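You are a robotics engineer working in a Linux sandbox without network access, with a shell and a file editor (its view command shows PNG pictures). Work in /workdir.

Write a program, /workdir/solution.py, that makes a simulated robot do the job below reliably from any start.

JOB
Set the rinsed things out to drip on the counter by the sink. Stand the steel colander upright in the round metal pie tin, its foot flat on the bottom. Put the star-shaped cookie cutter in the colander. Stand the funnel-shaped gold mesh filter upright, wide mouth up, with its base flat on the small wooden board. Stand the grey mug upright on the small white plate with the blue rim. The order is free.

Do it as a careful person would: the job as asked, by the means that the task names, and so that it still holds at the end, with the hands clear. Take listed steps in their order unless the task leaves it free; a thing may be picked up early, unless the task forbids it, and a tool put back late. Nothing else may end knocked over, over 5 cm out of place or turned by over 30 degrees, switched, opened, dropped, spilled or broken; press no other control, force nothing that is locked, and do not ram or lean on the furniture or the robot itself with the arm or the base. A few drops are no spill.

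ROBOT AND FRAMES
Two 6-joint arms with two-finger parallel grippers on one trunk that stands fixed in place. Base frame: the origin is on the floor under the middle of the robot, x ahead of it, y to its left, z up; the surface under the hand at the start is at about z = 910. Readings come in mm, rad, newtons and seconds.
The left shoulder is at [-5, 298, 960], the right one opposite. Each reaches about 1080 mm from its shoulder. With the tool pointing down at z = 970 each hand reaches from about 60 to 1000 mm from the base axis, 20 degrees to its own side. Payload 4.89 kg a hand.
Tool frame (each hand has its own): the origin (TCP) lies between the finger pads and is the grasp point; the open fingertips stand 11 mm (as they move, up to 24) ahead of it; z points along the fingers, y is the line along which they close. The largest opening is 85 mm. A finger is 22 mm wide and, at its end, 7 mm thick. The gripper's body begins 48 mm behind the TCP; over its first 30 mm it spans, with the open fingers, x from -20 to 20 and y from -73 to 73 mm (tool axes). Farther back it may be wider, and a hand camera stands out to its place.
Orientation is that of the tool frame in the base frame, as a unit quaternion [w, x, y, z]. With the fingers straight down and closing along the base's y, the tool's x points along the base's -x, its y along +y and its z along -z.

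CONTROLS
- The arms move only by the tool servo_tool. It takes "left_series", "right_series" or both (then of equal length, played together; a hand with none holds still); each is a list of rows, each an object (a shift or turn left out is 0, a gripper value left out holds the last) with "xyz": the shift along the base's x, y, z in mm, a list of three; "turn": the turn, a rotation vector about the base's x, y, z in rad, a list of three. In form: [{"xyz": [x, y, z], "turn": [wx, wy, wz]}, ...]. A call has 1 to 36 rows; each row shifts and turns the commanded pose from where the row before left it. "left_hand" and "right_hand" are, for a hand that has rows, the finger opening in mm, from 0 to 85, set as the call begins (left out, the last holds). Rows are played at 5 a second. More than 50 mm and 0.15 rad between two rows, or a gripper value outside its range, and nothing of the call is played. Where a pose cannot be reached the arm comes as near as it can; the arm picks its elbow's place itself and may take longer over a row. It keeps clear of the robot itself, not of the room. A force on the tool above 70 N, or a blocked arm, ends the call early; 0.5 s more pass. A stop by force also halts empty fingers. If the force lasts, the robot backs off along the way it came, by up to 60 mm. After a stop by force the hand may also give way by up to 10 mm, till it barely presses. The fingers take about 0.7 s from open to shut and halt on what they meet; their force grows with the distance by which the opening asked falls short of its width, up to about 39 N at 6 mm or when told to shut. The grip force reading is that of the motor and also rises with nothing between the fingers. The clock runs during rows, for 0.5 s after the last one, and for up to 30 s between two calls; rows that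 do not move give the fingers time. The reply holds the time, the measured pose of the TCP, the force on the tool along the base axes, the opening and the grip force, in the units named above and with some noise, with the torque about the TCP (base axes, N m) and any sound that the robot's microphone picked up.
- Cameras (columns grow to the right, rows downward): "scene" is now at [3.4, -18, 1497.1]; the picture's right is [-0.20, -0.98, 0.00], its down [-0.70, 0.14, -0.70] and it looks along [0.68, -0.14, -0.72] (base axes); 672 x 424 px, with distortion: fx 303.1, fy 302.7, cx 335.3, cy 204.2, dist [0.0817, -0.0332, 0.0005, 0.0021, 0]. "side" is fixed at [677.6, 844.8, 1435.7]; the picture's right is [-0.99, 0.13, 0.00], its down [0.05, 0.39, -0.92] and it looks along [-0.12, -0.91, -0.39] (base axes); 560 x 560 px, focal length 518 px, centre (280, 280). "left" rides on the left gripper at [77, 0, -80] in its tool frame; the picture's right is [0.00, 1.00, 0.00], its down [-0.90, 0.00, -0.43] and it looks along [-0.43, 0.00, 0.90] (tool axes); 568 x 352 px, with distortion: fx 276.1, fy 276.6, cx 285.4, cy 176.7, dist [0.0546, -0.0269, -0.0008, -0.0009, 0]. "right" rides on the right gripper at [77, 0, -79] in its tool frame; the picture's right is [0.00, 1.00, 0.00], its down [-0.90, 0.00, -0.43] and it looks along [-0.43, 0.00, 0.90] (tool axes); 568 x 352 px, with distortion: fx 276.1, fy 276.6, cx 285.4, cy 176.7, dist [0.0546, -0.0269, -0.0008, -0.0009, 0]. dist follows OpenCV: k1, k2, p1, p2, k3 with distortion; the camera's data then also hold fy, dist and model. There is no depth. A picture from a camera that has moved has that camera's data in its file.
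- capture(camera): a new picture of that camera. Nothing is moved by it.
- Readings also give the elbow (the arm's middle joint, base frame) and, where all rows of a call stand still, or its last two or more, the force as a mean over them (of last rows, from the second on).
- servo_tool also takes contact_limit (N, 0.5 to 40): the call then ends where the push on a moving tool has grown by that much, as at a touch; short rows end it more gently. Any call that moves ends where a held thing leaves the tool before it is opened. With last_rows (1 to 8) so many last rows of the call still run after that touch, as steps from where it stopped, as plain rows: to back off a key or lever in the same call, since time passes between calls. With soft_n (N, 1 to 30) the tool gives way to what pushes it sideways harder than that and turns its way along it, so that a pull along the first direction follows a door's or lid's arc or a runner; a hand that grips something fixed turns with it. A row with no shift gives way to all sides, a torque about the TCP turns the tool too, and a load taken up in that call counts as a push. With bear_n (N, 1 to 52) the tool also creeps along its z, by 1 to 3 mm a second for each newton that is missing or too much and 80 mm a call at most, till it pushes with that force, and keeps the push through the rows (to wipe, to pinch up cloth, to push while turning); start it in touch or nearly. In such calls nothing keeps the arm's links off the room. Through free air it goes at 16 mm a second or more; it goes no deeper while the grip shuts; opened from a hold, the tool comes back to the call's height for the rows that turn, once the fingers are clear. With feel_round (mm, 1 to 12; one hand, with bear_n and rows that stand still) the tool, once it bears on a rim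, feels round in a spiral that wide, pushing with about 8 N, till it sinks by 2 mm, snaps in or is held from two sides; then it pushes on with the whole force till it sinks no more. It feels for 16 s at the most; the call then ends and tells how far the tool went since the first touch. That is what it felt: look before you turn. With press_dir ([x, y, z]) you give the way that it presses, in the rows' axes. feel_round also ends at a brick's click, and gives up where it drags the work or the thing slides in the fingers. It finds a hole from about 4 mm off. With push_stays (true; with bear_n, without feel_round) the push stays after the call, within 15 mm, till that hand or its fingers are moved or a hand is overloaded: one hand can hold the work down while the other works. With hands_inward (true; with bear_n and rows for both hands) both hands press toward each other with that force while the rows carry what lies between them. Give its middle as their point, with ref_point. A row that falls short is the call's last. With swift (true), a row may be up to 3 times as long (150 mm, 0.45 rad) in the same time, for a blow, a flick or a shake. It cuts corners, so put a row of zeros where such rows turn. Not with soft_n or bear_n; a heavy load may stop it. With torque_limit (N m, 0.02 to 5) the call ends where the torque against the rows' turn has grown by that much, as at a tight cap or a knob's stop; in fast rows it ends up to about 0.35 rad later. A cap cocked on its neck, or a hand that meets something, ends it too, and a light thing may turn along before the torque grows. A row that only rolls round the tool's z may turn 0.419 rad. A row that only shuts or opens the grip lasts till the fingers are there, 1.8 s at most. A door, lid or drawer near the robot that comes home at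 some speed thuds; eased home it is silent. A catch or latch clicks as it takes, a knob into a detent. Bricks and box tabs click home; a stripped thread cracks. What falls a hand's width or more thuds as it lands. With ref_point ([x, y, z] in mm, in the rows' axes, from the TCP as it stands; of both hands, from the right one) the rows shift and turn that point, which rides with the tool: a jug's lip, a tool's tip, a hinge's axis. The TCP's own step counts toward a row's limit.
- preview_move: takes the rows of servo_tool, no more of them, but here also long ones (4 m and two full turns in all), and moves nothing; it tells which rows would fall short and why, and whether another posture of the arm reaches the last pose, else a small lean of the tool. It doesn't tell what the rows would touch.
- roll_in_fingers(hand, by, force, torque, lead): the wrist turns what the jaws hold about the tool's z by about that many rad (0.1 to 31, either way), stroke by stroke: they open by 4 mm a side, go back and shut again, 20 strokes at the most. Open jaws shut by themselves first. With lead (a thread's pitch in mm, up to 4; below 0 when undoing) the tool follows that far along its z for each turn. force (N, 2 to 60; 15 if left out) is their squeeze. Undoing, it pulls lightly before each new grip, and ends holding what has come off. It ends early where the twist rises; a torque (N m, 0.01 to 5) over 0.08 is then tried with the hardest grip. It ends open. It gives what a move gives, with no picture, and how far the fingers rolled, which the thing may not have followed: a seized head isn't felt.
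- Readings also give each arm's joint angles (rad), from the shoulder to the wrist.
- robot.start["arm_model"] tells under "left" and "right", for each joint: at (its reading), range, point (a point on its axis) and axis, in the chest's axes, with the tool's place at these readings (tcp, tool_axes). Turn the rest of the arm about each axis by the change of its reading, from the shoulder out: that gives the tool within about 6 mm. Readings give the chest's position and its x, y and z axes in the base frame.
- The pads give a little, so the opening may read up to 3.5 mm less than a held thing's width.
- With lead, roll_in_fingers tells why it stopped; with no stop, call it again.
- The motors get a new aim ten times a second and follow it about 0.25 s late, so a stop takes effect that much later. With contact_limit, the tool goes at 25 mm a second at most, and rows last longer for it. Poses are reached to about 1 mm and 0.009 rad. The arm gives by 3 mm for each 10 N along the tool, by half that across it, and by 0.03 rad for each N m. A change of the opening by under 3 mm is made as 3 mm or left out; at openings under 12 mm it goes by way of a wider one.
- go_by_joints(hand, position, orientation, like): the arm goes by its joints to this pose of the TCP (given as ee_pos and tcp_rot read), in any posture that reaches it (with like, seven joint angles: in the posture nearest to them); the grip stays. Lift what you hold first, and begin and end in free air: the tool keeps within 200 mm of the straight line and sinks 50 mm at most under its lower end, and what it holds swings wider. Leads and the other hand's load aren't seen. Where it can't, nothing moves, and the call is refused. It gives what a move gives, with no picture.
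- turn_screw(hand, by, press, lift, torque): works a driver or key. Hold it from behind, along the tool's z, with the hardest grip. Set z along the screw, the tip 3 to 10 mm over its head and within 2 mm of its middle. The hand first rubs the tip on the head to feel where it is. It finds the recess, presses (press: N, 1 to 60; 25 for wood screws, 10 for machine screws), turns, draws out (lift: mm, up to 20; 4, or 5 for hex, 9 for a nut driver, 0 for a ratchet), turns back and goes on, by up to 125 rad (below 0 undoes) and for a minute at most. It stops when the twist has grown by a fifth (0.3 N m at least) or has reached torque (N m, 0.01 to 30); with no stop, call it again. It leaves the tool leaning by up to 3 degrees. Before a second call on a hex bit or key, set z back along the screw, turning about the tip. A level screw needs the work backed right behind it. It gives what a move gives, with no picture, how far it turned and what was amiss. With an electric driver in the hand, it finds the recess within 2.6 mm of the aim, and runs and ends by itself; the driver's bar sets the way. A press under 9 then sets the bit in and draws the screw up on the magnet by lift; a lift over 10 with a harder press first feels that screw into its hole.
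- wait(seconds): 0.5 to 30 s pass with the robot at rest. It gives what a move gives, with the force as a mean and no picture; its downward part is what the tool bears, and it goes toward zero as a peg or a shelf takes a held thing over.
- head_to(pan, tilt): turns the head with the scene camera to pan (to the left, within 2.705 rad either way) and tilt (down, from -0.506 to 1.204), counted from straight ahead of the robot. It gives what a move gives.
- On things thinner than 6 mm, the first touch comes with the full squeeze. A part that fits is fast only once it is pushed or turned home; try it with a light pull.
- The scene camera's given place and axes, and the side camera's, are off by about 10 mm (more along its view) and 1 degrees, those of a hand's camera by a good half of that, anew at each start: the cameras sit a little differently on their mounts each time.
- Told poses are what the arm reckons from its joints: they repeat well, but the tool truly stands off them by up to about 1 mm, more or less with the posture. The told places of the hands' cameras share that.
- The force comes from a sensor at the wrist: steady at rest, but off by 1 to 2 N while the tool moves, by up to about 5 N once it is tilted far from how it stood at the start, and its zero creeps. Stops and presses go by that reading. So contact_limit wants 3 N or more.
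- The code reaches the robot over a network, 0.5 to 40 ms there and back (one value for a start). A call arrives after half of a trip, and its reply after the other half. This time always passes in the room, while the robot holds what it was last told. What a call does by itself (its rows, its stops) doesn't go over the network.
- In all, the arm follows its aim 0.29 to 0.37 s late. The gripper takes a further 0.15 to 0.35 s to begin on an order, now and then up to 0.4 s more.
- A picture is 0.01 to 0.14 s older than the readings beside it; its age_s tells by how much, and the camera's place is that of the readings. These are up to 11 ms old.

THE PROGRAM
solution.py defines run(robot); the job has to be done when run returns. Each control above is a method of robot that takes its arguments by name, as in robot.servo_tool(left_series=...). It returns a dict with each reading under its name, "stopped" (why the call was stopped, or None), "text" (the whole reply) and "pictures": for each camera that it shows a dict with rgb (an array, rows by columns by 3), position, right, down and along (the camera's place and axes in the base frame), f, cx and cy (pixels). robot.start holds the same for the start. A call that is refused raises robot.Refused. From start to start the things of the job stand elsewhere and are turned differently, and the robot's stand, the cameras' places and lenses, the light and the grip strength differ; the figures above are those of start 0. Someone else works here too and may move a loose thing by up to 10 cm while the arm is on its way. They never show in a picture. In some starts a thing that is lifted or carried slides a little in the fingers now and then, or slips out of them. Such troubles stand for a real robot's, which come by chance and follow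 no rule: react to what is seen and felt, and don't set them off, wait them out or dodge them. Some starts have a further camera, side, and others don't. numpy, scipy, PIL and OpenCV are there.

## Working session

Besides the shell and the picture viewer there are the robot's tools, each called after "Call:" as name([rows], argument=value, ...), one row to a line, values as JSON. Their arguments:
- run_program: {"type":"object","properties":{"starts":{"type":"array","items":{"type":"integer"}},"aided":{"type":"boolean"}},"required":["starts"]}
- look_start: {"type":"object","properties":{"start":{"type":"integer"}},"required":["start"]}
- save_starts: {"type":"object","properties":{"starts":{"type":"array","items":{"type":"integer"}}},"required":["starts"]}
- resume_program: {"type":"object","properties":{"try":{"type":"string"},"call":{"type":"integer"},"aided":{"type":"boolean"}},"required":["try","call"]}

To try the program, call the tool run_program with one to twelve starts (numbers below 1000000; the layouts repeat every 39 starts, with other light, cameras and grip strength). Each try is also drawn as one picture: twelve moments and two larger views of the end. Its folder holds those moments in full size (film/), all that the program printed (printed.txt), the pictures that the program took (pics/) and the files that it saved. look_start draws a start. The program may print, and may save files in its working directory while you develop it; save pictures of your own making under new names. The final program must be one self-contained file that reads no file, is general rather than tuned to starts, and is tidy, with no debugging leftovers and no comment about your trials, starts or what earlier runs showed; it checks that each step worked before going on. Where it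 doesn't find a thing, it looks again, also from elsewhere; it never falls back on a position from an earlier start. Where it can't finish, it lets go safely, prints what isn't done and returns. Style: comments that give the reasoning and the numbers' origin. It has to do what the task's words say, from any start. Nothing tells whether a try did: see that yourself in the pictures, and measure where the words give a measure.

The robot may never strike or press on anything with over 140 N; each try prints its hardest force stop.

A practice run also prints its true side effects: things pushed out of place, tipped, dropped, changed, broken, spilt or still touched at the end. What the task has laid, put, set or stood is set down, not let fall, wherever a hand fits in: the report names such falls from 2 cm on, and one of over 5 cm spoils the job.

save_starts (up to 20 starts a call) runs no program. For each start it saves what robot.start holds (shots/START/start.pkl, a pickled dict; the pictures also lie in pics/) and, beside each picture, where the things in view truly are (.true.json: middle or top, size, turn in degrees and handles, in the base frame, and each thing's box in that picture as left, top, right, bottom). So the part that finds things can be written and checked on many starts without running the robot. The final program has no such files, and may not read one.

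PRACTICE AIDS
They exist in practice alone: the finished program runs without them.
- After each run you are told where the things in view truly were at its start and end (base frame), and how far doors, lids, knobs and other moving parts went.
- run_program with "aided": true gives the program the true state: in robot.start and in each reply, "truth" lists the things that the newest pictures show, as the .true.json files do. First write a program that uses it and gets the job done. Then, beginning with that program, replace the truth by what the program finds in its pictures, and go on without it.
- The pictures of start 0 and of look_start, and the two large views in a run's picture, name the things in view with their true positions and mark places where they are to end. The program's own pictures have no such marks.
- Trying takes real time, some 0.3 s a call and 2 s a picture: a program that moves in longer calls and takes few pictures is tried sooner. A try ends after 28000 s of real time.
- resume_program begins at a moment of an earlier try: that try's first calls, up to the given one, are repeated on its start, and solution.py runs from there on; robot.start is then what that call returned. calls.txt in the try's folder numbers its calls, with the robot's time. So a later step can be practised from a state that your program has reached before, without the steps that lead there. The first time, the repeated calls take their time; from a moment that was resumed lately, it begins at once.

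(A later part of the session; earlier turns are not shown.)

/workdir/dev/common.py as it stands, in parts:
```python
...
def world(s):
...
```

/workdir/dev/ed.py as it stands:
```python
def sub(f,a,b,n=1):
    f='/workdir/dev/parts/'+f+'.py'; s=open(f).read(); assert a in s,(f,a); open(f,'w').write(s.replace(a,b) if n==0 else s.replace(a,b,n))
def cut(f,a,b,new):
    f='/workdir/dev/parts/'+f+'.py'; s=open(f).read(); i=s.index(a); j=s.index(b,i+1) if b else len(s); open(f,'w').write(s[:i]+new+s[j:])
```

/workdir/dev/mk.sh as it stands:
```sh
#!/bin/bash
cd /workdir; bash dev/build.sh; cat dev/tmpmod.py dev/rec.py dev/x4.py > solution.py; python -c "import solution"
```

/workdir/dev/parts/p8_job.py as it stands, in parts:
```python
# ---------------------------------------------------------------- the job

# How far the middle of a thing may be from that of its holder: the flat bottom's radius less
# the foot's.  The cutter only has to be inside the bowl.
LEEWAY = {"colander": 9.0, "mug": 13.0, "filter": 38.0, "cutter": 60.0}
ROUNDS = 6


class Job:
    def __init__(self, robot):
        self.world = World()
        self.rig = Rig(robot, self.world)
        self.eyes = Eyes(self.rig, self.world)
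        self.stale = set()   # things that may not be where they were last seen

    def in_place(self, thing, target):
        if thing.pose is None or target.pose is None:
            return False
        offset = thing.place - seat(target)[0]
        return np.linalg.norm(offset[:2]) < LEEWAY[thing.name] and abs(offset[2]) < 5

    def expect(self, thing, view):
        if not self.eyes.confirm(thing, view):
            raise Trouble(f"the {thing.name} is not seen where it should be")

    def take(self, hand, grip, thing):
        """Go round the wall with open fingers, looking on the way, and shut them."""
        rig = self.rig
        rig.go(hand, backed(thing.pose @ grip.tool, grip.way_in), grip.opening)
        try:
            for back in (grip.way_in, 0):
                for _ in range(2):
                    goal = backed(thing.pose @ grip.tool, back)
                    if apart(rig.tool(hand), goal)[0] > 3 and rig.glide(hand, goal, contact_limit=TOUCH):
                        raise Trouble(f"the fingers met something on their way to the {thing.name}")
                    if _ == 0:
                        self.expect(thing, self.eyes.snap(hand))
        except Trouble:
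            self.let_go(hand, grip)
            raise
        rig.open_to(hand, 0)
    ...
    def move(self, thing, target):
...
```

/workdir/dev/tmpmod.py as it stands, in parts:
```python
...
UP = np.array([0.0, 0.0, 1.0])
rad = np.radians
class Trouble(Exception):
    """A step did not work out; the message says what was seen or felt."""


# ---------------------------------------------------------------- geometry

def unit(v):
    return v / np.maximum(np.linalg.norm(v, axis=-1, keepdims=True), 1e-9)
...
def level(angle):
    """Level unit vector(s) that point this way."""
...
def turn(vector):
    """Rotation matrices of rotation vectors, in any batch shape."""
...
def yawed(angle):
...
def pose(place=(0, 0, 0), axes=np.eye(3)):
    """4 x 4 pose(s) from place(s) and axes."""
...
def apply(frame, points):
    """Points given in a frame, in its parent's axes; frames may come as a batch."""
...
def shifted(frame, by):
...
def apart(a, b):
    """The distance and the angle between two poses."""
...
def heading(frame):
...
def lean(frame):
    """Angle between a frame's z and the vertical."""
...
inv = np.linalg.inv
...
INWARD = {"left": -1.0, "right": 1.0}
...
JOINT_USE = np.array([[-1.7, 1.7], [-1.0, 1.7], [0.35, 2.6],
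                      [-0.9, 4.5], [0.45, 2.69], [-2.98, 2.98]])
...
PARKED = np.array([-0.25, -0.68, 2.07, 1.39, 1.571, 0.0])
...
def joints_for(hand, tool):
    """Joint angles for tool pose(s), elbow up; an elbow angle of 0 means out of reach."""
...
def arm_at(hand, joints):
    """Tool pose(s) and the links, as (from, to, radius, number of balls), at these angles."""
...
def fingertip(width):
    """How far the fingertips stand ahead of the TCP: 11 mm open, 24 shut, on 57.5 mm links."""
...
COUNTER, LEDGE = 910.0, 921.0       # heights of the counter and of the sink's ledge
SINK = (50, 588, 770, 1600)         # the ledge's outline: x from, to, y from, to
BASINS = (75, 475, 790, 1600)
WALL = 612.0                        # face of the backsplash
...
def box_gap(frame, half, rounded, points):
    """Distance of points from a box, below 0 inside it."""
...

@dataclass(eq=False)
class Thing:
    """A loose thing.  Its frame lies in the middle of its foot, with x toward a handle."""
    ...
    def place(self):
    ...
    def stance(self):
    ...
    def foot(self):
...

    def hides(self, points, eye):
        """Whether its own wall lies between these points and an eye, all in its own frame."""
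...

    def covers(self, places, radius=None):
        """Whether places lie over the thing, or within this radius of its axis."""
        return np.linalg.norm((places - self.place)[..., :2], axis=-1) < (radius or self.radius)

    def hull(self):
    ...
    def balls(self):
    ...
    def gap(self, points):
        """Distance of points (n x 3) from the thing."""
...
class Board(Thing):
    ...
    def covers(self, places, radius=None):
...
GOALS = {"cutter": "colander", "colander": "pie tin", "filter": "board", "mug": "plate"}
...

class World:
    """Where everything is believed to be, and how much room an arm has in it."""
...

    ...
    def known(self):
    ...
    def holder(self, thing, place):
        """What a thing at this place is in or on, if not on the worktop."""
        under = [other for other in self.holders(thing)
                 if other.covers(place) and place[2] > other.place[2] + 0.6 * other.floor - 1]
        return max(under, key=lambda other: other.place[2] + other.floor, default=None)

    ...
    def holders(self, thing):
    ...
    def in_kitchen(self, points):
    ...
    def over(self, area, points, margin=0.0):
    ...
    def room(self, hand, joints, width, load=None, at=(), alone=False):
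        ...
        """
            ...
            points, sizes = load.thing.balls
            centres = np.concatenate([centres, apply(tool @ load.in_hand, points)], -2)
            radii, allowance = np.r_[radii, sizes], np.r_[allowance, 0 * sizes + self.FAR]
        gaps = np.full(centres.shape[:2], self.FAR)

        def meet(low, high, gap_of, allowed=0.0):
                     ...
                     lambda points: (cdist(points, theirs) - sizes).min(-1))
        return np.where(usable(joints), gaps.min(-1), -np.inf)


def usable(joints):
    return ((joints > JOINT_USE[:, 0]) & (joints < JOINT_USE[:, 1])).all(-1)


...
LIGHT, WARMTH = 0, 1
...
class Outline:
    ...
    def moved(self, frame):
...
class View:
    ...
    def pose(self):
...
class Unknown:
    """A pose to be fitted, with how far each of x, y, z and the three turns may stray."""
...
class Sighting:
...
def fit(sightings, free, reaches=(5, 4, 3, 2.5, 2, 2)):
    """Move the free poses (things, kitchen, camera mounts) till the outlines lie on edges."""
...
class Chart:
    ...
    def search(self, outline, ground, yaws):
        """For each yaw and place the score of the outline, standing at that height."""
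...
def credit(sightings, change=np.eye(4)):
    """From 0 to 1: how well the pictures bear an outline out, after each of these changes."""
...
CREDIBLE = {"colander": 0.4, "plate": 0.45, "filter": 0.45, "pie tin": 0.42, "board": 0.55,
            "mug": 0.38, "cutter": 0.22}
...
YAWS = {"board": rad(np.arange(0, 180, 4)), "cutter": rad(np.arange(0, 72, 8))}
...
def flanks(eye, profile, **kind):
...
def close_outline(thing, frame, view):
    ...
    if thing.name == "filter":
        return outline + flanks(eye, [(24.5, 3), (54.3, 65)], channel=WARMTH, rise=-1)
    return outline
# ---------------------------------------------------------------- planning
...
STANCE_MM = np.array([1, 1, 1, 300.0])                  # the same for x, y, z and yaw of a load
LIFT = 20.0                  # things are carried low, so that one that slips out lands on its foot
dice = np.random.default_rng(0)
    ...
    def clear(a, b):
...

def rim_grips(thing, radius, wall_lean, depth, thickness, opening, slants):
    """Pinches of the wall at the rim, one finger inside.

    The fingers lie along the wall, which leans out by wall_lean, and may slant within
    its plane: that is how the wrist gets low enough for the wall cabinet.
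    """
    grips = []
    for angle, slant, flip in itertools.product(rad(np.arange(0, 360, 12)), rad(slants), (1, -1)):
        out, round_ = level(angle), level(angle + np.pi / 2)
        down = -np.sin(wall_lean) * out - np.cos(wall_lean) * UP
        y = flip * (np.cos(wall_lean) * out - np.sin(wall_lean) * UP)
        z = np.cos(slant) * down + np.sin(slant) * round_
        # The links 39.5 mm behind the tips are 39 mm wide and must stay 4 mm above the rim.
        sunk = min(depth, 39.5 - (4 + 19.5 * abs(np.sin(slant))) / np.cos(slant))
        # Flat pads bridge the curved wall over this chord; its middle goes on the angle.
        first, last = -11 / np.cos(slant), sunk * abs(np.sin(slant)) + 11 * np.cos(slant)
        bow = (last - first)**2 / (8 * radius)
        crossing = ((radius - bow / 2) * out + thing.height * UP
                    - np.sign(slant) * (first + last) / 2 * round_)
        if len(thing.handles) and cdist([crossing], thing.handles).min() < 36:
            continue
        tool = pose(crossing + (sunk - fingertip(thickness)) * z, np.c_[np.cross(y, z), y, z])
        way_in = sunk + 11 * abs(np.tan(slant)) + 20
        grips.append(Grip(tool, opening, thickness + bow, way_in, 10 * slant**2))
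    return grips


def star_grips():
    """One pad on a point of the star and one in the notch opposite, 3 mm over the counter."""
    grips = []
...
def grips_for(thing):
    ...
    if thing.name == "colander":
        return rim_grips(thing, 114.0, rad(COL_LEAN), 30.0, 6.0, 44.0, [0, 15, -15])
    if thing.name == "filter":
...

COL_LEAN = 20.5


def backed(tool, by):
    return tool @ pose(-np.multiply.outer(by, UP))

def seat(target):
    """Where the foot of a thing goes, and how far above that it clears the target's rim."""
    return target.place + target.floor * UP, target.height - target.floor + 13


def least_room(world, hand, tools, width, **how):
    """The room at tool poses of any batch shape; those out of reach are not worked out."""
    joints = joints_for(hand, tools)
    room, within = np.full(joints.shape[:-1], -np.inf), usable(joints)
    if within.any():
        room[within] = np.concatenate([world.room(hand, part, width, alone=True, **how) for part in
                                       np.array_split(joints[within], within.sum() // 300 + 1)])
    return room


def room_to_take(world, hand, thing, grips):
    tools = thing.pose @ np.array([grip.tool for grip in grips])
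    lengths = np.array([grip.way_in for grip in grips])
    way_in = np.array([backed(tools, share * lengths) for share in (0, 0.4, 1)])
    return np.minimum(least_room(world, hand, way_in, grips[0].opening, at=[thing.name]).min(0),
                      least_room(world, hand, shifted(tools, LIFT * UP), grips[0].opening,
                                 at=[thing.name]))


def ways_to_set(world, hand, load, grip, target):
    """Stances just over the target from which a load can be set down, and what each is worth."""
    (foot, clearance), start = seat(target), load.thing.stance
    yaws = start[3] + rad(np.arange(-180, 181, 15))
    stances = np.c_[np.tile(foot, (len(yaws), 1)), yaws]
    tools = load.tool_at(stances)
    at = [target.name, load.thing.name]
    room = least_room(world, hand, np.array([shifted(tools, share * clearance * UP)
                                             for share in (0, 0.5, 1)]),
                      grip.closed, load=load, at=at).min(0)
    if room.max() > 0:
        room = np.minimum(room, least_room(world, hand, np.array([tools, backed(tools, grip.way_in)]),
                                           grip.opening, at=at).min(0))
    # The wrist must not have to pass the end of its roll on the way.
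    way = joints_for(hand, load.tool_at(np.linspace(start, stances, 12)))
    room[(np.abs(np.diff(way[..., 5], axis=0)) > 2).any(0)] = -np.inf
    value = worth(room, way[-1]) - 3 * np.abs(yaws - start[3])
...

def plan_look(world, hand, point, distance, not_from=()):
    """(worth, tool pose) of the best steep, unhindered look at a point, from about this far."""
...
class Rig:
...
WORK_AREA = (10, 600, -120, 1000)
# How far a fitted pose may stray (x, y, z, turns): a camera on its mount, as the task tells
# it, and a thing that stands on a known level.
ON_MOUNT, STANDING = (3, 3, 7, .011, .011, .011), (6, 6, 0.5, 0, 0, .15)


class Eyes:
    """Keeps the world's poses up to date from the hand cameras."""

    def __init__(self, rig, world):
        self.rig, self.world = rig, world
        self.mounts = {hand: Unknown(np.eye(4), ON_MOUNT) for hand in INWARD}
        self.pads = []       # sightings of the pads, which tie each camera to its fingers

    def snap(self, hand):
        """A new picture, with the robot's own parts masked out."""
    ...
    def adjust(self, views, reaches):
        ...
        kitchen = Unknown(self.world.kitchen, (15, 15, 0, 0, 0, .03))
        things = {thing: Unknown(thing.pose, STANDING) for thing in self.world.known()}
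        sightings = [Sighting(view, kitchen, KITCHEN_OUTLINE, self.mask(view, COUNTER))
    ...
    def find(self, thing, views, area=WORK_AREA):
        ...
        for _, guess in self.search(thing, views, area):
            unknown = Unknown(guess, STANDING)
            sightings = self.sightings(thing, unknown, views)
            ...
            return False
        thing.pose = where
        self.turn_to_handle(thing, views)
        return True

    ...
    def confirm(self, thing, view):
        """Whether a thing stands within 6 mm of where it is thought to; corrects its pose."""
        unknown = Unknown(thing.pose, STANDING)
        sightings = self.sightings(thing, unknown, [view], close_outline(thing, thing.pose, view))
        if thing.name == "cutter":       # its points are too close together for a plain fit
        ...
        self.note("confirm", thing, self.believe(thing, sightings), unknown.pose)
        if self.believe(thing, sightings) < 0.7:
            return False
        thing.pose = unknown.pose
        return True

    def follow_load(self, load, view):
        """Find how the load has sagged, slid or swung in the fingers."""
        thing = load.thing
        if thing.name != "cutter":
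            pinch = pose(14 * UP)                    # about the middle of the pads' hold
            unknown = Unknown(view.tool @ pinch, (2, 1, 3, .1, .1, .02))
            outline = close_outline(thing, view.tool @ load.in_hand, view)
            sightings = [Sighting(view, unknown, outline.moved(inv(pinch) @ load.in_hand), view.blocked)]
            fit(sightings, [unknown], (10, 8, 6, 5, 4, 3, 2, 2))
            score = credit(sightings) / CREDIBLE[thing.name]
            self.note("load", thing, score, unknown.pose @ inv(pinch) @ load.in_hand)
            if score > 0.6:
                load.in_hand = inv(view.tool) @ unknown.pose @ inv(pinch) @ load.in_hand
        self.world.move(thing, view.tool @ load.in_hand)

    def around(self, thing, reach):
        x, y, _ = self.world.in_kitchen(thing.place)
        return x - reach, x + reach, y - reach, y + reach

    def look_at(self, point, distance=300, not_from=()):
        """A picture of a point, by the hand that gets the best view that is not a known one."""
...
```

```bash
cd /workdir/dev; cp -r parts parts_v1; cat > /tmp/e1.py <<'EOF'
from ed import *
sub('p0_head','''    """A step did not work out; the message says what was seen or felt."""
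''','''    """A step did not work out; the message says what was seen or felt."""


class NoRoom(Trouble):
    """No clear way was found, so nothing was moved."""
''')
# ---- world
cut('p2_world','@dataclass\nclass Load:','class World:','''# How far a thing may sink in the fingers between two looks.  The colander's weight levers
# the pinch open, and the cutter is hidden by the pads.
SAG = {"colander": 16.0, "cutter": 16.0, "filter": 8.0, "mug": 8.0}


@dataclass
class Grip:
    tool: np.ndarray         # in the thing's frame
    opening: float           # on the way in and out
    closed: float            # about what the fingers will read
    way_in: float            # the fingers come and go along their own axis, this far
    awkward: float           # a cost, in mm of gap that it would be worth to avoid it


class Load:
    """A thing with the hand and the grip that take it."""

    def __init__(self, thing, hand, grip):
        self.thing, self.hand, self.grip = thing, hand, grip
        self.in_hand = inv(grip.tool)        # its pose in the tool frame, as last seen
        self.sag = SAG[thing.name]
        self.trail = []                      # the stances that it has come by since it was lifted

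    def tool_at(self, stance):
        """The tool pose(s) that hold it upright at stance(s): x, y, z of its foot, and yaw."""
        return pose(stance[..., :3], yawed(stance[..., 3])) @ inv(self.in_hand)


''')
sub('p2_world','''        under = [other for other in self.holders(thing)
                 if other.covers(place) and place[2] > other.place[2] + 0.6 * other.floor - 1]
''','''        under = [other for other in self.holders(thing) if other.covers(place)
                 and 0.6 * other.floor - 1 < place[2] - other.place[2] < other.floor + 15]
''')
sub('p2_world','''            centres = np.concatenate([centres, apply(tool @ load.in_hand, points)], -2)
''','''            sunk = apply(tool @ load.in_hand, points) - load.sag * UP
            centres = np.concatenate([centres, sunk], -2)
''')
sub('p2_world','''        return np.where(usable(joints), gaps.min(-1), -np.inf)


def usable(joints):
    return ((joints > JOINT_USE[:, 0]) & (joints < JOINT_USE[:, 1])).all(-1)
''','''        # The ends of the joints' use count as walls too, at 500 mm a rad.
        return np.minimum(gaps.min(-1), 10 + 500 * spare(joints))


def spare(joints):
    """How far the joints are inside their range of use."""
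    return np.minimum(joints - JOINT_USE[:, 0], JOINT_USE[:, 1] - joints).min(-1)
''')
sub('p2_world','''    def hides(self, points, eye):''','''    def standing(self, height):
        """Its pose if it stood upright where it is, at this height."""
        return pose(np.r_[self.place[:2], height], yawed(heading(self.pose)))

    def hides(self, points, eye):''')
# ---- find
sub('p4_find','''        return outline + flanks(eye, [(24.5, 3), (54.3, 65)], channel=WARMTH, rise=-1)
    return outline''','''        return outline + flanks(eye, [(24.5, 3), (54.3, 65)], channel=WARMTH, rise=-1)
    return outline + flanks(eye, [(88.3, 36), (95.6, 54), (102.2, 72), (108.3, 90), (113.7, 108)])''')
# ---- plan
cut('p5_plan','LIFT = 20.0','def rim_grips','''NUDGE = 100.0                # how far someone else may move a thing
dice = np.random.default_rng(0)


class Route:
    """Finds a cheap chain of straight legs with room along it, from a start to a goal."""

    def __init__(self, start, goal, room_of, toll_of, scale):
        self.ends, self.room_of, self.toll_of, self.scale = np.array([start, goal]), room_of, toll_of, scale
        self.end_gaps = np.nan_to_num(room_of(self.ends), neginf=SAFE_GAP)

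    def far(self, a, b):
        return np.linalg.norm((a - b) * self.scale, axis=-1)

    def tight(self, states):
        """Where room is short.  The ends may be tight; the gap asked for grows away from them."""
        asked = self.end_gaps - 1.5 + 0.1 * self.far(states[:, None], self.ends)
        return self.room_of(states) < np.minimum(asked.min(1), SAFE_GAP)

    def reach(self, a, b):
        """How far one gets from a toward b, in steps of 12 mm."""
        states = np.linspace(a, b, int(self.far(a, b) / 12) + 2)
        for first in range(1, len(states), 16):
            tight = self.tight(states[first:first + 16])
            if tight.any():
                return states[max(first + tight.argmax() - 2, 0)]
        return b

    def cheapest(self, nodes, clear, tries):
        """The route from the first node to the last, or None; clear names legs known to be so.

        A leg costs its length times the mean toll on it, and 120 mm for the halt.  It is
        only checked once it lies on the cheapest route.
        """
        toll = self.toll_of(np.linspace(nodes[:, None], nodes, 7)).mean(0)
        cost = self.far(nodes[:, None], nodes) * toll + 120
        for _ in range(tries):
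            length, before = dijkstra(cost, indices=0, return_predecessors=True)
            if np.isinf(length[-1]):
                break
            route = [len(nodes) - 1]
            while route[0]:
                route.insert(0, before[route[0]])
            for i, j in zip(route, route[1:]):
                if (i, j) not in clear and self.far(self.reach(nodes[i], nodes[j]), nodes[j]) > 0:
                    cost[i, j] = cost[j, i] = np.inf
                    break
                clear.add((i, j))
            else:
                return nodes[route]
        return None

    def explore(self, hints, stray):
        """Grow clear legs from both ends, toward hints and at random, till the two trees meet."""
        trees = [[[end]] for end in self.ends]       # a branch is the list of states from its root
        for count in range(400):
            first, second = trees[count % 2], trees[1 - count % 2]
            aim = dice.choice(hints if count % 3 == 0 else [branch[-1] for branch in first])
            aim = aim + dice.choice([0.2, 0.5, 1]) * stray * dice.normal(size=len(aim))
            for tree in (first, second):
                branch = min(tree, key=lambda branch: self.far(branch[-1], aim))
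                aim = self.reach(branch[-1], aim)
                tree.append(branch + [aim])
            if self.far(first[-1][-1], second[-1][-1]) == 0:
                return np.array(trees[0][-1] + trees[1][-1][-2::-1])
        raise NoRoom("there is no clear way")

    def by(self, hints, stray):
        """A route by some of these waypoints if they do, else one from a random search."""
        free = hints[~self.tight(hints)]
        route = self.cheapest(np.vstack([self.ends[0], free, self.ends[1]]), set(), 150)
        if route is None:
            nodes = self.explore(hints, stray)
            route = self.cheapest(nodes, {(i, i + 1) for i in range(len(nodes))}, len(nodes)**2)
        return route


def plan_swing(world, hand, goal, width):
    """Joint angles that take an empty hand to the goal, while it opens or shuts to this width.

    It keeps high where it can, since a thing may have been moved since it was seen.
    """
    start, opening = world.arms[hand]

    def room_of(joints):
        return np.min([world.room(hand, joints, each) for each in {round(opening), round(width)}], 0)

    def toll_of(joints):
        return 1 + np.maximum(COUNTER + 170 - arm_at(hand, joints)[0][..., 2, 3], 0) / 30

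    ends = arm_at(hand, np.array([start, goal]))[0]
    hints = [shifted(backed(ends, back), [-near, 0, up]) for back, near, up in
             ((70, 0, 0), (140, 0, 0), (0, 0, 70), (0, 0, 140), (40, 120, 40), (60, 240, 60))]
    return Route(start, goal, room_of, toll_of, JOINT_MM).by(
        joints_for(hand, np.concatenate(hints)), np.array([0.15, 0.25, 0.3, 0.4, 0.3, 0.6]))


def plan_carry(world, load, start, goal, target):
    """Stances that take a load to the goal: upright, and never over a basin or the floor.

    It stays low, so that it lands on its foot if it slips out, but it rises over the
    target's rim before it gets to where the target may have been moved.
    """
    low = COUNTER + lift_for(load.thing)

    def room_of(stances):
        room = world.room(load.hand, joints_for(load.hand, load.tool_at(stances)), load.grip.closed,
                          load, alone=True)
        places = stances[:, :3]
        safe = world.over((0, WALL, -640, SINK[3]), places) & ~world.over(BASINS, places, 10)
        return np.where(safe, room, -np.inf)

    def toll_of(stances):
        near = target.covers(stances[..., :3], target.radius + load.thing.foot + NUDGE)
        return (1 + np.maximum(stances[..., 2] - low, 0) / 40
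                + near * np.maximum(goal[2] - stances[..., 2], 0) / 8)

    aside = np.r_[np.cross(UP, unit((goal - start)[:3])), 0]
    hints = [np.r_[between[:2], height, between[3]] + offset * aside
             for between in np.linspace(start, goal, 6)
             for height in {max(start[2], low), goal[2], low + 34, low + 70, low + 126}
             for offset in ((0, -90, 90, -180, 180) if height < low + 40 else (0,))]
    return Route(start, goal, room_of, toll_of, STANCE_MM).by(np.array(hints), np.array([90, 90, 25, 0.5]))


def lift_for(thing):
    """How far a thing is raised: so that it is still clear of the counter when it has sunk."""
    return SAG[thing.name] + SAFE_GAP + 3


''')
cut('p5_plan','def rim_grips','def star_grips','''def rim_grips(thing, radius, wall_lean, depth, thickness, opening, slants):
    """Pinches of the wall at the rim, one finger inside.

    The fingers lie along the wall, which leans out by wall_lean, and may slant within
    its plane: that is how the wrist gets low enough for the wall cabinet.
    """
    grips = []
    for angle, slant, flip in itertools.product(rad(np.arange(0, 360, 12)), rad(slants), (1, -1)):
        out, round_ = level(angle), level(angle + np.pi / 2)
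        down = -np.sin(wall_lean) * out - np.cos(wall_lean) * UP
        y = flip * (np.cos(wall_lean) * out - np.sin(wall_lean) * UP)
        z = np.cos(slant) * down + np.sin(slant) * round_
        # The links 39.5 mm behind the tips are 39 mm wide.  Only the colander's wall is flat
        # enough to pass between them; other rims must stay 4 mm clear.
        sunk = depth if depth > 39.5 else min(depth, 39.5 - (4 + 19.5 * abs(np.sin(slant))) / np.cos(slant))
        # Flat pads bridge the curved wall over this chord; its middle goes on the angle.
        first, last = -11 / np.cos(slant), sunk * abs(np.sin(slant)) + 11 * np.cos(slant)
        bow = (last - first)**2 / (8 * radius)
        crossing = ((radius - bow / 2) * out + thing.height * UP
                    - np.sign(slant) * (first + last) / 2 * round_)
        if len(thing.handles) and cdist([crossing], thing.handles).min() < 36:
            continue
        tool = pose(crossing + (sunk - fingertip(thickness)) * z, np.c_[np.cross(y, z), y, z])
        way_in = sunk + 11 * abs(np.tan(slant)) + 20
        grips.append(Grip(tool, opening, thickness + bow, way_in, 10 * slant**2))
    return grips


''')
sub('p5_plan','rim_grips(thing, 114.0, rad(COL_LEAN), 30.0, 6.0, 44.0, [0, 15, -15])','rim_grips(thing, 116.0, rad(17), 46.0, 5.0, 44.0, [0, 15, -15])')
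sub('p5_plan','''COL_LEAN = 20.5


''','')
cut('p5_plan','def seat(target):','def plan_look','''def seat(target):
    """Where the foot of a thing goes on a target."""
    return target.place + target.floor * UP


def least_room(world, hand, tools, width, **how):
    """The room at tool poses of any batch shape; those out of reach are not worked out."""
    joints = joints_for(hand, tools)
    room, within = np.full(joints.shape[:-1], -np.inf), spare(joints) > 0
    if within.any():
        room[within] = np.concatenate([world.room(hand, part, width, alone=True, **how) for part in
                                       np.array_split(joints[within], within.sum() // 300 + 1)])
    return room


def room_to_take(world, hand, thing, grips):
    tools = thing.pose @ np.array([grip.tool for grip in grips])
    lengths = np.array([grip.way_in for grip in grips])
    way = [backed(tools, share * lengths) for share in (0, 0.4, 1)] + [shifted(tools, lift_for(thing) * UP)]
    return least_room(world, hand, np.array(way), grips[0].opening, at=[thing.name]).min(0)


def ways_to_set(world, load, target):
    """Stances just over the target from which a load can be set down, and what each is worth."""
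    hand, grip, start = load.hand, load.grip, load.thing.stance
    clearance = target.height - target.floor + lift_for(load.thing)
    yaws = start[3] + rad(np.arange(-180, 181, 15))
    stances = np.c_[np.tile(seat(target), (len(yaws), 1)), yaws]
    tools = load.tool_at(stances)
    at = [target.name, load.thing.name]
    room = least_room(world, hand, np.array([shifted(tools, share * clearance * UP)
                                             for share in (0, 0.5, 1)]),
                      grip.closed, load=load, at=at).min(0)
    if room.max() > 0:
        room = np.minimum(room, least_room(world, hand, np.array([tools, backed(tools, grip.way_in)]),
                                           grip.opening, at=at).min(0))
    # The wrist must not have to pass the end of its roll on the way.
    way = joints_for(hand, load.tool_at(np.linspace(start, stances, 12)))
    room[(np.abs(np.diff(way[..., 5], axis=0)) > 2).any(0)] = -np.inf
    value = worth(room, way[-1]) - 3 * np.abs(yaws - start[3])
    return stances + [0, 0, clearance, 0], np.where(room < TIGHT_GAP, -np.inf, value)


def worth(room, joints):
    """Room counts up to 25 mm; joints are better kept 0.3 rad inside their range."""
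    return np.minimum(room, 25) - 20 * np.maximum(0.3 - spare(joints), 0)


def plan_delivery(world, load, target, start):
    """A way for a load from this stance to just over the target."""
    stances, value = ways_to_set(world, load, target)
    for i in np.argsort(-value)[:min(2, np.isfinite(value).sum())]:
        with contextlib.suppress(NoRoom):
            return plan_carry(world, load, start, stances[i], target)
    raise NoRoom(f"there is no room to take the {load.thing.name} to the {target.name}")


def plan_loads(world, thing, target):
    """Yields hands and grips that can take a thing and set it on the target, the best first."""
    grips, plans = grips_for(thing), []
    for hand in INWARD:
        room = room_to_take(world, hand, thing, grips)
        joints = joints_for(hand, thing.pose @ np.array([grip.tool for grip in grips]))
        taking = worth(room, joints) - [grip.awkward for grip in grips]
        for i in np.argsort(-taking)[:90]:
            if room[i] < TIGHT_GAP or (len(plans) > 8 and taking[i] + 25 < max(p[0] for p in plans)):
                continue
            load = Load(thing, hand, grips[i])
            setting = ways_to_set(world, load, target)[1].max()
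            if np.isfinite(setting):
                plans.append((taking[i] + setting, load))
    for _, load in sorted(plans, key=lambda plan: -plan[0])[:6]:
        with contextlib.suppress(NoRoom):
            plan_delivery(world, load, target, thing.stance + [0, 0, lift_for(thing), 0])
            yield load


''')
sub('p2_world','''    def covers(self, places, radius=None):
        return (np.abs(''','''    def covers(self, places, radius=None):
        if radius:
            return super().covers(places, radius)
        return (np.abs(''')
EOF
PYTHONPATH=. python /tmp/e1.py; grep -n "covers(" parts/*.py; grep -n "usable" parts/*.py; cat build.sh
```

```text
parts/p2_world.py:107:    def covers(self, places, radius=None):
parts/p2_world.py:143:    def covers(self, places, radius=None):
parts/p2_world.py:145:            return super().covers(places, radius)
parts/p2_world.py:223:        under = [other for other in self.holders(thing) if other.covers(place)
parts/p2_world.py:252:            return holder.covers(places)
parts/p2_world.py:256:                free &= ~other.covers(places, other.foot)
parts/p5_plan.py:120:        near = target.covers(stances[..., :3], target.radius + load.thing.foot + NUDGE)
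#!/bin/bash
cd /workdir; cat dev/parts/p[0-9]*.py > dev/tmpmod.py
```

```bash
cd /workdir/dev; cat > /tmp/e2.py <<'EOF'
from ed import *
sub('p2_world','''        if radius:
            return super().covers(places, radius)
''','')
sub('p5_plan','''        near = target.covers(stances[..., :3], target.radius + load.thing.foot + NUDGE)
''','''        near = (np.linalg.norm(stances[..., :2] - goal[:2], axis=-1)
                < target.radius + load.thing.foot + NUDGE)
''')
# ---- eyes
sub('p7_eyes','''# How far a fitted pose may stray (x, y, z, turns): a camera on its mount, as the task tells
# it, and a thing that stands on a known level.
ON_MOUNT, STANDING = (3, 3, 7, .011, .011, .011), (6, 6, 0.5, 0, 0, .15)
''','''# How far a fitted pose may stray (x, y, z, turns): a camera on its mount, as the task tells
# it, and a load about the middle of the pads' hold.
ON_MOUNT, IN_PINCH = (3, 3, 7, .011, .011, .011), (2, 1, 3, .1, .1, .02)


def upright(thing, where, turning=()):
    """The unknown pose of a thing that stands on a known level; a round outline tells no yaw."""
    return Unknown(where, (6, 6, 0.5, 0, 0, 0.15 * (thing.name in (*YAWS, *turning))))
''')
sub('p7_eyes','''        self.pads = []       # sightings of the pads, which tie each camera to its fingers
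''','''        self.pads = []       # sightings of the pads, which tie each camera to its fingers
        self.vouched = set()  # things that were missed in a close look, yet had not moved
''')
sub('p7_eyes','{thing: Unknown(thing.pose, STANDING) for','{thing: upright(thing, thing.pose) for')
sub('p7_eyes','unknown = Unknown(guess, STANDING)','unknown = upright(thing, guess)')
sub('p7_eyes','''        thing.pose = where
        self.turn_to_handle(thing, views)
''','''        self.vouched.discard(thing)
        if thing.pose is None:
            thing.pose = where
        else:
            if apart(thing.pose, where)[0] < 8:
                self.vouched.add(thing)
            if thing.name not in YAWS:
                where = pose(where[:3, 3], yawed(heading(thing.pose)))
            self.world.move(thing, where)
        self.turn_to_handle(thing, views)
''')
sub('p7_eyes','unknown = Unknown(thing.pose, STANDING)\n        sightings = self.sightings(thing, unknown, [view], close','unknown = upright(thing, thing.pose, turning=["mug"])\n        sightings = self.sightings(thing, unknown, [view], close')
sub('p7_eyes','''        if self.believe(thing, sightings) < 0.7:
            return False
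''','''        if self.believe(thing, sightings) < 0.7:
            return thing in self.vouched
''')
cut('p7_eyes','    def follow_load','    def around','''    def follow_load(self, load, view):
        """Find how the load has sagged, slid or swung in the fingers."""
        thing, pinch = load.thing, view.tool @ pose(14 * UP)
        if thing.name != "cutter":
            held = inv(pinch) @ view.tool @ load.in_hand
            outline = close_outline(thing, pinch @ held, view).moved(held)
            down = unit(-pinch[2, :3] * [1, 0, 1])       # it slides in the plane of the pads
            best = 0.6
            for slide, sag in itertools.product((0, 7, 14), rad([0, -5, 5])):
                unknown = Unknown(pinch @ pose(slide * down, turn([sag, 0, 0])), IN_PINCH)
                sightings = [Sighting(view, unknown, outline, view.blocked)]
                fit(sightings, [unknown], (8, 6, 5, 4, 3, 2, 2))
                # A slide has to be borne out better than no change.
                score = credit(sightings) / CREDIBLE[thing.name] - 0.005 * slide
                if score > best:
                    best, load.in_hand = score, inv(view.tool) @ unknown.pose @ held
            self.note("load", thing, best, view.tool @ load.in_hand)
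        self.world.move(thing, view.tool @ load.in_hand)

''')
open('parts/p8_job.py','w').write('''# ---------------------------------------------------------------- the job

# How far the middle of a thing may be from that of its holder: the flat bottom's radius less
# the foot's.  The cutter only has to be inside the bowl.
LEEWAY = {"colander": 9.0, "mug": 13.0, "filter": 38.0, "cutter": 60.0}
STRETCH = 140.0              # a load is looked at after so many mm
ROUNDS, TRIES = 4, 3


def in_place(thing, target):
    """Whether a thing stands flat on the bottom of its holder."""
    if thing.pose is None or target.pose is None:
        return False
    offset = thing.place - seat(target)
    # The thinnest bottom, the tin's, is 4.6 mm.  A held cutter may hang lower than is known.
    above = SAG["cutter"] + 4 if thing.name == "cutter" else 4
    return np.linalg.norm(offset[:2]) < LEEWAY[thing.name] and -4 < offset[2] < above


def stretches(path):
    """The stances after the first along a path, with more put in where its legs are long."""
    return [stance for a, b in zip(path, path[1:]) for stance in
            np.linspace(a, b, int(np.linalg.norm((b - a) * STANCE_MM) / STRETCH) + 2)[1:]]


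def hangs_at(thing, stance):
    return lean(thing.pose) < rad(3) and np.linalg.norm(thing.place - stance[:3]) < 5


class Errand:
    """One try at taking a thing to its holder."""

    def __init__(self, eyes, thing, target):
        self.eyes, self.rig, self.world = eyes, eyes.rig, eyes.world
        self.thing, self.target = thing, target
        self.load = self.view = None

    def do(self):
        thing, ground = self.thing, self.thing.place[2]
        self.approach()
        try:
            self.take()
            self.hold_at(thing.stance + [0, 0, lift_for(thing), 0])
            self.set_on_target()
            ground = seat(self.target)[2]
        except Trouble:
            if self.load.trail and self.rig.holds(self.load.hand):
                self.put_back(ground)
            raise
        finally:
            self.let_go()
            self.world.move(thing, thing.standing(ground))
        self.expect_thing()
        if not in_place(thing, self.target):
            raise Trouble(f"the {thing.name} shifted when it was let go")

    def approach(self):
        """Choose a hand and a grip, and bring the open fingers before the thing."""
        for self.load in plan_loads(self.world, self.thing, self.target):
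            grip = self.load.grip
            with contextlib.suppress(NoRoom):
                return self.rig.go(self.load.hand, backed(self.thing.pose @ grip.tool, grip.way_in),
                                   grip.opening)
        raise NoRoom(f"no hand has room to take the {self.thing.name} to the {self.target.name}")

    def expect_thing(self):
        if not self.eyes.confirm(self.thing, self.eyes.snap(self.load.hand)):
            raise Trouble(f"the {self.thing.name} is not seen where it should be")

    def take(self):
        """Go round the wall with open fingers, looking before and after, and shut them."""
        rig, thing, hand, grip = self.rig, self.thing, self.load.hand, self.load.grip
        for backs in ((grip.way_in, 0.0), (0.0,)):
            self.expect_thing()
            for goal in backed(thing.pose @ grip.tool, np.array(backs)):
                if apart(rig.tool(hand), goal)[0] > 3 and rig.glide(hand, goal, contact_limit=TOUCH):
                    raise Trouble(f"the fingers met something on their way to the {thing.name}")
        self.load.in_hand = inv(rig.tool(hand)) @ thing.pose
        self.eyes.vouched.discard(thing)
        rig.open_to(hand, 0)
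        if abs(rig.width(hand) - grip.closed) > 9:
            raise Trouble(f"the fingers shut to {rig.width(hand):.0f} mm on the {thing.name}")
        self.look()
        self.load.trail.append(thing.stance + [0, 0, lift_for(thing), 0])

    def look(self):
        """Take a picture, and bring the pose of the load in the fingers up to date."""
        if not self.rig.holds(self.load.hand):
            raise Trouble(f"the {self.thing.name} is not in the fingers")
        self.view = self.eyes.snap(self.load.hand)
        self.eyes.follow_load(self.load, self.view)

    def shift(self, stance, pace, **options):
        """Move the load straight to a stance, and look."""
        load = self.load
        try:
            self.rig.travel(load.hand, [self.thing.stance, stance], load.tool_at, pace, **options)
        finally:
            self.world.move(self.thing, self.rig.tool(load.hand) @ load.in_hand)
        self.look()

    def hold_at(self, stance):
        """Bring the load upright to a stance close by; it may sag in the pinch meanwhile."""
        load, goal = self.load, self.load.tool_at
        for _ in range(4):
            if least_room(self.world, load.hand, goal(stance[None]), load.grip.closed,
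                          at=[self.thing.name])[0] < 0:
                raise Trouble(f"there is no room to hold the {self.thing.name} level")
            self.rig.glide(load.hand, goal(stance))
            self.look()
            if hangs_at(self.thing, stance):
                return
        raise Trouble(f"the {self.thing.name} does not stay level")

    def carry(self):
        """Bring the load over the target in stretches; where it has slid, level it and plan anew."""
        for _ in range(5):
            for stance in stretches(plan_delivery(self.world, self.load, self.target, self.thing.stance)):
                self.shift(stance, STEADY)
                self.load.trail.append(stance)
                if not hangs_at(self.thing, stance):
                    self.hold_at(stance)
                    break
            else:
                return
        raise Trouble(f"the {self.thing.name} keeps sliding in the fingers")

    def lower(self, foot):
        """Bring the load upright over this place and down till it touches, the last of it creeping."""
        load, now = self.load, self.thing.stance
        for height, pace in ((now[2], SLOW), (foot[2] + load.sag, SLOW), (foot[2] - 12, CREEP)):
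            goal = load.tool_at(np.r_[foot[:2], min(height, now[2]), now[3]])
            if self.rig.glide(load.hand, goal, pace, contact_limit=TOUCH):
                break
        self.world.move(self.thing, self.rig.tool(load.hand) @ load.in_hand)
        self.look()
        self.eyes.note("touch", self.thing, self.thing.place[2] - foot[2], self.thing.pose)

    def set_on_target(self):
        """Carry the load over the target and lower it till it stands there, still held."""
        thing, target = self.thing, self.target
        for _ in range(4):
            self.carry()
            if self.eyes.confirm(target, self.view):
                hover = thing.stance
                self.lower(seat(target))
                # From inside the colander its rim is out of sight, but it cannot have left then.
                seen = target.name == "colander" or self.eyes.confirm(target, self.view)
                if seen and in_place(thing, target):
                    return
                self.hold_at(np.r_[thing.place[:2], hover[2:]])
            self.regain_target()
        raise Trouble(f"the {thing.name} does not come to stand on the {target.name}")

    def regain_target(self):
        """Find a target that may have been moved; the load backs away if it blocks the view."""
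        trail, area = self.load.trail, self.eyes.around(self.target, NUDGE + 30)
        while not self.eyes.find(self.target, [self.view], area):
            if len(trail) < 2:
                raise Trouble(f"the {self.target.name} is not seen where it should be")
            trail.pop()
            self.shift(trail[-1], SLOW, contact_limit=TOUCH)

    def put_back(self, ground):
        """Feel back along the way that the load came, and set it down where it stood."""
        with contextlib.suppress(Trouble):
            self.look()
            for stance in self.load.trail[::-1]:
                self.shift(stance, SLOW, contact_limit=TOUCH)
        with contextlib.suppress(Trouble):
            self.lower(np.r_[self.thing.place[:2], ground])

    def let_go(self):
        """Open, and draw the fingers out the way they came."""
        rig, hand, grip = self.rig, self.load.hand, self.load.grip
        rig.open_to(hand, grip.opening)
        rig.glide(hand, backed(rig.tool(hand), grip.way_in), contact_limit=2 * TOUCH)


class Job:
    def __init__(self, robot):
        self.world = World()
        self.rig = Rig(robot, self.world)
        self.eyes = Eyes(self.rig, self.world)
        self.stale = set()   # things that may not be where they were last seen
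        self.pairs = [(self.world.things[name], self.world.things[goal]) for name, goal in GOALS.items()]

    def left_to_do(self):
        return [(thing, target) for thing, target in self.pairs
                if thing in self.stale or not in_place(thing, target)]

    def attend_to(self, thing, target):
        """Get a thing onto its holder; after any trouble, look anew and try again."""
        for _ in range(TRIES):
            try:
                for unsure in (thing, target):
                    if unsure.pose is None or (unsure in self.stale and not in_place(thing, target)):
                        self.eyes.hunt(unsure)
                    self.stale.discard(unsure)
                if not in_place(thing, target):
                    Errand(self.eyes, thing, target).do()
                return
            except NoRoom as trouble:
                return print(f"{trouble}; it has to wait")
            except Trouble as trouble:
                print(f"{trouble}; looking again")
                self.stale |= {thing, target}

    def inspect(self):
        """A fresh look at all that is thought to be done: it may have been moved since."""
        self.eyes.vouched.clear()
        for thing, target in self.pairs:
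            if (thing, target) not in self.left_to_do():
                view = self.eyes.look_at(thing.place + thing.height / 2 * UP, 260)
                self.eyes.confirm(target, view)
                if not self.eyes.confirm(thing, view):
                    self.stale.add(thing)

    def work(self):
        self.eyes.survey()
        for _ in range(ROUNDS):
            for thing, target in self.left_to_do():
                self.attend_to(thing, target)
            self.inspect()
            if not self.left_to_do():
                return


def run(robot):
    job = Job(robot)
    try:
        job.work()
    except (Trouble, robot.Refused) as trouble:
        print("stopped:", trouble)
    for hand in INWARD:
        with contextlib.suppress(Trouble, robot.Refused):
            job.rig.swing(hand, PARKED)
    for thing, target in job.left_to_do():
        print(f"not done: the {thing.name} is not known to be on the {target.name}")
''')
sub('p8_job','''                for unsure in (thing, target):
                    if unsure.pose is None or (unsure in self.stale and not in_place(thing, target)):
                        self.eyes.hunt(unsure)
                    self.stale.discard(unsure)
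''','''                if thing.pose is None or thing in self.stale:
                    self.eyes.hunt(thing)
                # A holder is hidden by what stands on it.
                if target.pose is None or (target in self.stale and not in_place(thing, target)):
                    self.eyes.hunt(target)
                self.stale -= {thing, target}
''')
EOF
PYTHONPATH=. python /tmp/e2.py; bash build.sh
cat > t_plan.py <<'EOF'
from common import *
def perturb(w,rng):
    n=rng.choice(list(w.things)); t=w.things[n]; P=t.pose.copy()
    for _ in range(200):
        t.pose=M.shifted(P,100*M.level(rng.uniform(0,7))); pts=M.apply(t.pose,t.balls[0]); k=w.in_kitchen(pts)
        if t.place[2]>915 and not w.over(M.SINK,t.place,-t.foot): continue
        if t.place[2]<915 and w.over(M.SINK,pts).any(): continue
        if k[:,0].min()<20 or k[:,1].min()<0 or w.over(M.BASINS,pts).any(): continue
        if min(M.box_gap(w.kitchen@f,h,r,pts).min() for f,h,r in M.FURNITURE)<12: continue
        if min(min(o.gap(pts).min(),t.gap(M.apply(o.pose,o.balls[0])).min(),np.linalg.norm(o.place-t.place)-max(o.radius,t.radius)) for o in w.known() if o is not t)<15: continue
        return n
    t.pose=P; return None
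if __name__=='__main__':
  for s in eval(sys.argv[1]):
    if s%39==3: continue
    w=world(s%39); out=[]; t0=time.time()
    if s>=39: out.append(str(perturb(w,np.random.default_rng(s))))
    todo=list(M.GOALS.items())*2; done=set()
    for a,b in todo:
        if a in done: continue
        th,tg=w.things[a],w.things[b]; t1=time.time(); k=0
        for ld in M.plan_loads(w,th,tg):
            hand,g=ld.hand,ld.grip; T=th.pose@g.tool; k+=1
            try:
                for o in M.INWARD:
                    if o!=hand and w.arms[o][0] is not M.PARKED: M.plan_swing(w,o,M.PARKED,85.); w.arms[o]=(M.PARKED,85.)
                p1=M.plan_swing(w,hand,M.joints_for(hand,M.backed(T,g.way_in)),g.opening)
                p2=M.plan_delivery(w,ld,tg,th.stance+[0,0,M.lift_for(th),0]); hv=p2[-1]
            except M.Trouble as x: out.append('(noway)'); continue
            w.move(th,M.pose(M.seat(tg),M.yawed(hv[3]))); w.arms[hand]=(M.joints_for(hand,M.backed(th.pose@g.tool,g.way_in)),g.opening)
            out.append(f"{a[:3]} {hand[0]} t{180-np.degrees(M.lean(T)):.0f} s{len(p1)-1} z{','.join(str(int(z-910)) for z in p2[:,2])} y{np.degrees(hv[3]-p2[0,3]):.0f} {time.time()-t1:.0f}s"); done.add(a); break
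        else: out.append(f'{a[:3]} NONE {time.time()-t1:.0f}s')
    for h in M.INWARD:
        try: M.plan_swing(w,h,M.PARKED,85.)
        except M.Trouble: out.append('NOPARK')
    print(s,'' if len(done)==4 else 'FAIL',' | '.join(out),flush=True)
EOF
(timeout 550 python t_plan.py "range(0,20)" > o1.txt 2>&1 &) ; timeout 550 python t_plan.py "range(20,39)" > o2.txt 2>&1; sleep 20; cat o1.txt o2.txt
```

```text
0  cut r t30 s2 z29,63,154,154 y0 1s | col r t17 s2 z29,62,62 y0 1s | fil r t32 s2 z21,33,33 y0 1s | mug l t52 s3 z32,38 y0 1s
1  cut r t15 s1 z29,154,154 y0 0s | col r t17 s2 z29,62,62 y0 1s | fil r t48 s6 z21,33,33 y0 3s | (noway) | (noway) | mug l t47 s1 z32,38,38 y0 13s
2  cut r t15 s2 z29,63,154,154 y15 1s | col r t17 s2 z29,62,62 y0 2s | fil r t40 s3 z21,55,33 y-15 1s | mug l t41 s1 z32,38,38,38 y0 1s
4  cut r t15 s2 z29,154,154 y0 1s | col r t17 s2 z29,62,62 y0 1s | fil r t48 s4 z21,33,33 y0 1s | mug r t47 s1 z32,38 y0 0s
5  cut r t30 s3 z29,37,68,194,154 y0 3s | col r t17 s2 z29,62,62 y0 1s | fil r t32 s2 z21,33,33 y0 1s | mug r t52 s3 z32,38,38 y0 1s
6  cut r t15 s2 z29,154,154 y60 0s | col r t17 s2 z29,62,62 y0 1s | fil r t32 s2 z21,33,33 y0 1s | mug l t41 s1 z32,35,37,38 y-15 3s
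7  cut r t30 s4 z29,63,168,154 y0 5s | col r t17 s2 z29,62,62 y0 1s | fil r t32 s2 z21,33,33 y-60 1s | mug r t41 s4 z32,38 y-30 1s
8  cut r t30 s1 z29,154,154 y30 0s | col r t17 s2 z29,62,62 y0 2s | fil r t32 s2 z21,33,33 y0 1s | mug l t41 s1 z32,38,38 y-30 0s
9  cut r t30 s1 z29,63,154,154 y0 0s | col r t23 s2 z29,62,62 y-15 2s | fil r t32 s2 z21,33,33 y0 0s | mug l t47 s1 z32,38 y0 0s
10  cut r t15 s2 z29,29,154,154 y0 1s | col r t17 s2 z29,62,62 y0 1s | fil r t32 s2 z21,33,33 y0 1s | mug l t41 s1 z32,38,38 y-30 0s
11  cut r t30 s4 z29,85,167,154 y0 5s | col r t17 s2 z29,62,62 y0 2s | fil r t40 s2 z21,33,33 y0 1s | mug l t41 s1 z32,38,38 y-45 0s
12  cut r t15 s1 z29,154,154 y0 0s | col r t17 s2 z29,62,62 y0 1s | fil r t26 s2 z21,55,33 y0 1s | mug l t41 s1 z32,38,38,38 y0 1s
13  cut r t30 s1 z29,154,154 y0 0s | col r t17 s2 z29,62,62 y0 1s | fil r t40 s2 z21,33,33 y45 1s | mug r t41 s4 z32,38,38 y0 1s
14  cut r t15 s2 z29,63,154,154 y0 1s | col r t17 s2 z29,62,62 y0 1s | fil r t32 s2 z21,55,33 y0 0s | mug r t41 s3 z32,48,51,38 y0 3s
15  cut r t30 s2 z29,154,154 y0 0s | col r t17 s2 z29,62,62 y0 1s | fil r t48 s1 z21,33,33 y0 1s | mug l t41 s1 z32,38,38 y0 1s
16  cut r t15 s2 z29,29,154,154 y60 1s | col r t17 s2 z29,62,62 y0 1s | fil r t32 s2 z21,33,33 y0 0s | mug l t41 s1 z31,40,37,38 y0 3s
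17  cut r t15 s1 z29,155,154 y0 0s | col r t17 s2 z29,62,62 y0 1s | fil r t32 s2 z21,33,33 y0 1s | mug r t47 s3 z32,38,38 y0 1s
18  cut r t30 s3 z29,52,30,43,179,154 y-15 7s | col r t17 s3 z29,62,62 y0 2s | fil l t40 s2 z21,33,33 y0 1s | mug l t41 s5 z32,38 y-30 1s
19  cut r t15 s1 z29,154,154 y0 0s | col r t23 s2 z29,62,62 y-15 2s | fil r t48 s2 z21,33,33 y0 1s | mug l t47 s2 z32,38 y-30 0s
20  cut r t15 s2 z29,63,63,154,154 y0 1s | col r t17 s2 z29,62,62 y0 1s | fil r t26 s2 z21,91,33 y0 1s | mug r t41 s3 z32,30,40,38 y0 2s
21  cut r t15 s2 z29,154,154 y60 0s | col r t17 s2 z29,62,62 y0 1s | fil r t40 s2 z21,38,33 y0 2s | mug l t41 s1 z32,38,38 y-30 0s
22  cut r t30 s2 z29,63,154,154 y15 1s | col r t17 s2 z29,62,62 y-15 2s | fil r t32 s2 z21,33,33 y-75 2s | mug l t47 s1 z32,38,38 y0 0s
23  cut r t15 s2 z29,154,154 y0 1s | col r t17 s2 z29,62,62 y0 1s | fil r t32 s2 z21,33,33 y0 0s | mug l t52 s2 z32,38,38 y0 0s
24  cut r t30 s2 z29,29,154,154 y0 0s | col r t23 s2 z29,62,62 y0 2s | fil r t32 s2 z21,33,33 y0 1s | mug l t41 s1 z32,38,38,38 y0 1s
25  cut r t15 s2 z29,29,154,154 y60 0s | col r t17 s2 z29,62,62 y0 2s | fil r t32 s2 z21,33 y0 1s | mug l t47 s1 z32,38,38 y-30 0s
26  cut r t15 s2 z29,154,154 y45 0s | col r t17 s2 z29,62,62 y-15 2s | fil r t32 s2 z21,33,33 y0 1s | mug l t41 s3 z32,53,48,38 y-30 3s
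27  cut r t30 s2 z29,53,154,154 y0 7s | col r t17 s2 z29,62,62 y0 2s | fil r t40 s5 z21,33,33 y0 2s | mug r t52 s2 z32,38 y0 0s
28  cut r t15 s2 z29,154,154 y0 1s | col r t17 s2 z29,62,62 y0 1s | fil r t40 s2 z21,33,33 y-30 1s | mug r t41 s4 z32,38 y-30 1s
29  cut r t15 s2 z29,63,63,154,154 y0 1s | col r t17 s2 z29,62,62 y0 1s | fil r t26 s2 z21,55,33 y0 0s | mug l t41 s1 z32,38,38 y0 1s
30  cut r t30 s3 z29,47,151,154 y0 3s | col r t17 s2 z29,62,62 y0 1s | fil r t26 s2 z21,33,33 y0 1s | mug l t47 s1 z32,38 y0 0s
31  cut r t15 s1 z29,155,154 y15 0s | col r t17 s2 z29,62,62 y0 1s | fil r t32 s2 z21,33,33 y0 1s | mug l t47 s1 z32,38,38 y0 0s
32  cut r t15 s2 z29,154,154 y45 0s | col r t17 s2 z29,62,62 y0 2s | fil r t32 s3 z21,33,33,33 y60 1s | mug l t47 s1 z32,38 y0 0s
33  cut r t15 s1 z29,154,154 y0 0s | col r t17 s2 z29,62,62 y0 1s | fil r t40 s4 z21,33,33 y-45 3s | mug l t47 s2 z32,38 y0 0s
34  cut r t30 s3 z29,140,157,154 y0 3s | col r t17 s3 z29,62,62 y0 2s | fil r t32 s2 z21,33,33 y0 0s | mug l t41 s1 z32,32,38,38 y0 1s
35  cut r t15 s2 z29,154,154 y0 0s | col r t17 s2 z29,62,62 y0 2s | fil r t32 s2 z21,33,33 y0 0s | mug r t52 s3 z32,38 y0 1s
36  cut r t15 s2 z29,63,154,154 y0 0s | col r t17 s2 z29,62,62 y0 1s | fil r t32 s2 z21,33,33 y15 1s | mug l t41 s1 z32,38,38 y-30 0s
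37  cut r t15 s2 z29,154,154 y0 1s | col r t17 s2 z29,62,62 y0 1s | fil r t48 s3 z21,33,33 y0 2s | mug l t35 s1 z32,36,39,38 y0 6s
38  cut r t15 s2 z29,154,154 y0 0s | col r t17 s2 z29,62,62 y0 2s | fil r t48 s2 z21,33,33 y0 1s | mug l t35 s1 z32,45,36,38 y0 5s
```

```bash
cd /workdir/dev; (timeout 560 python t_plan.py "range(39,100)" > o1.txt 2>&1 &) ; timeout 560 python t_plan.py "range(100,160)" > o2.txt 2>&1; sleep 10; cat o1.txt o2.txt | wc -l; cat o1.txt o2.txt | grep -E "FAIL|NONE|NOPARK|Error"; bash mk.sh
```

```text
117
158 FAIL cutter | cut NONE 0s | col r t17 s1 z29,62,62 y0 2s | fil r t40 s3 z21,55,33 y-15 2s | mug l t41 s1 z32,38,38,38 y0 1s | cut NONE 0s
```

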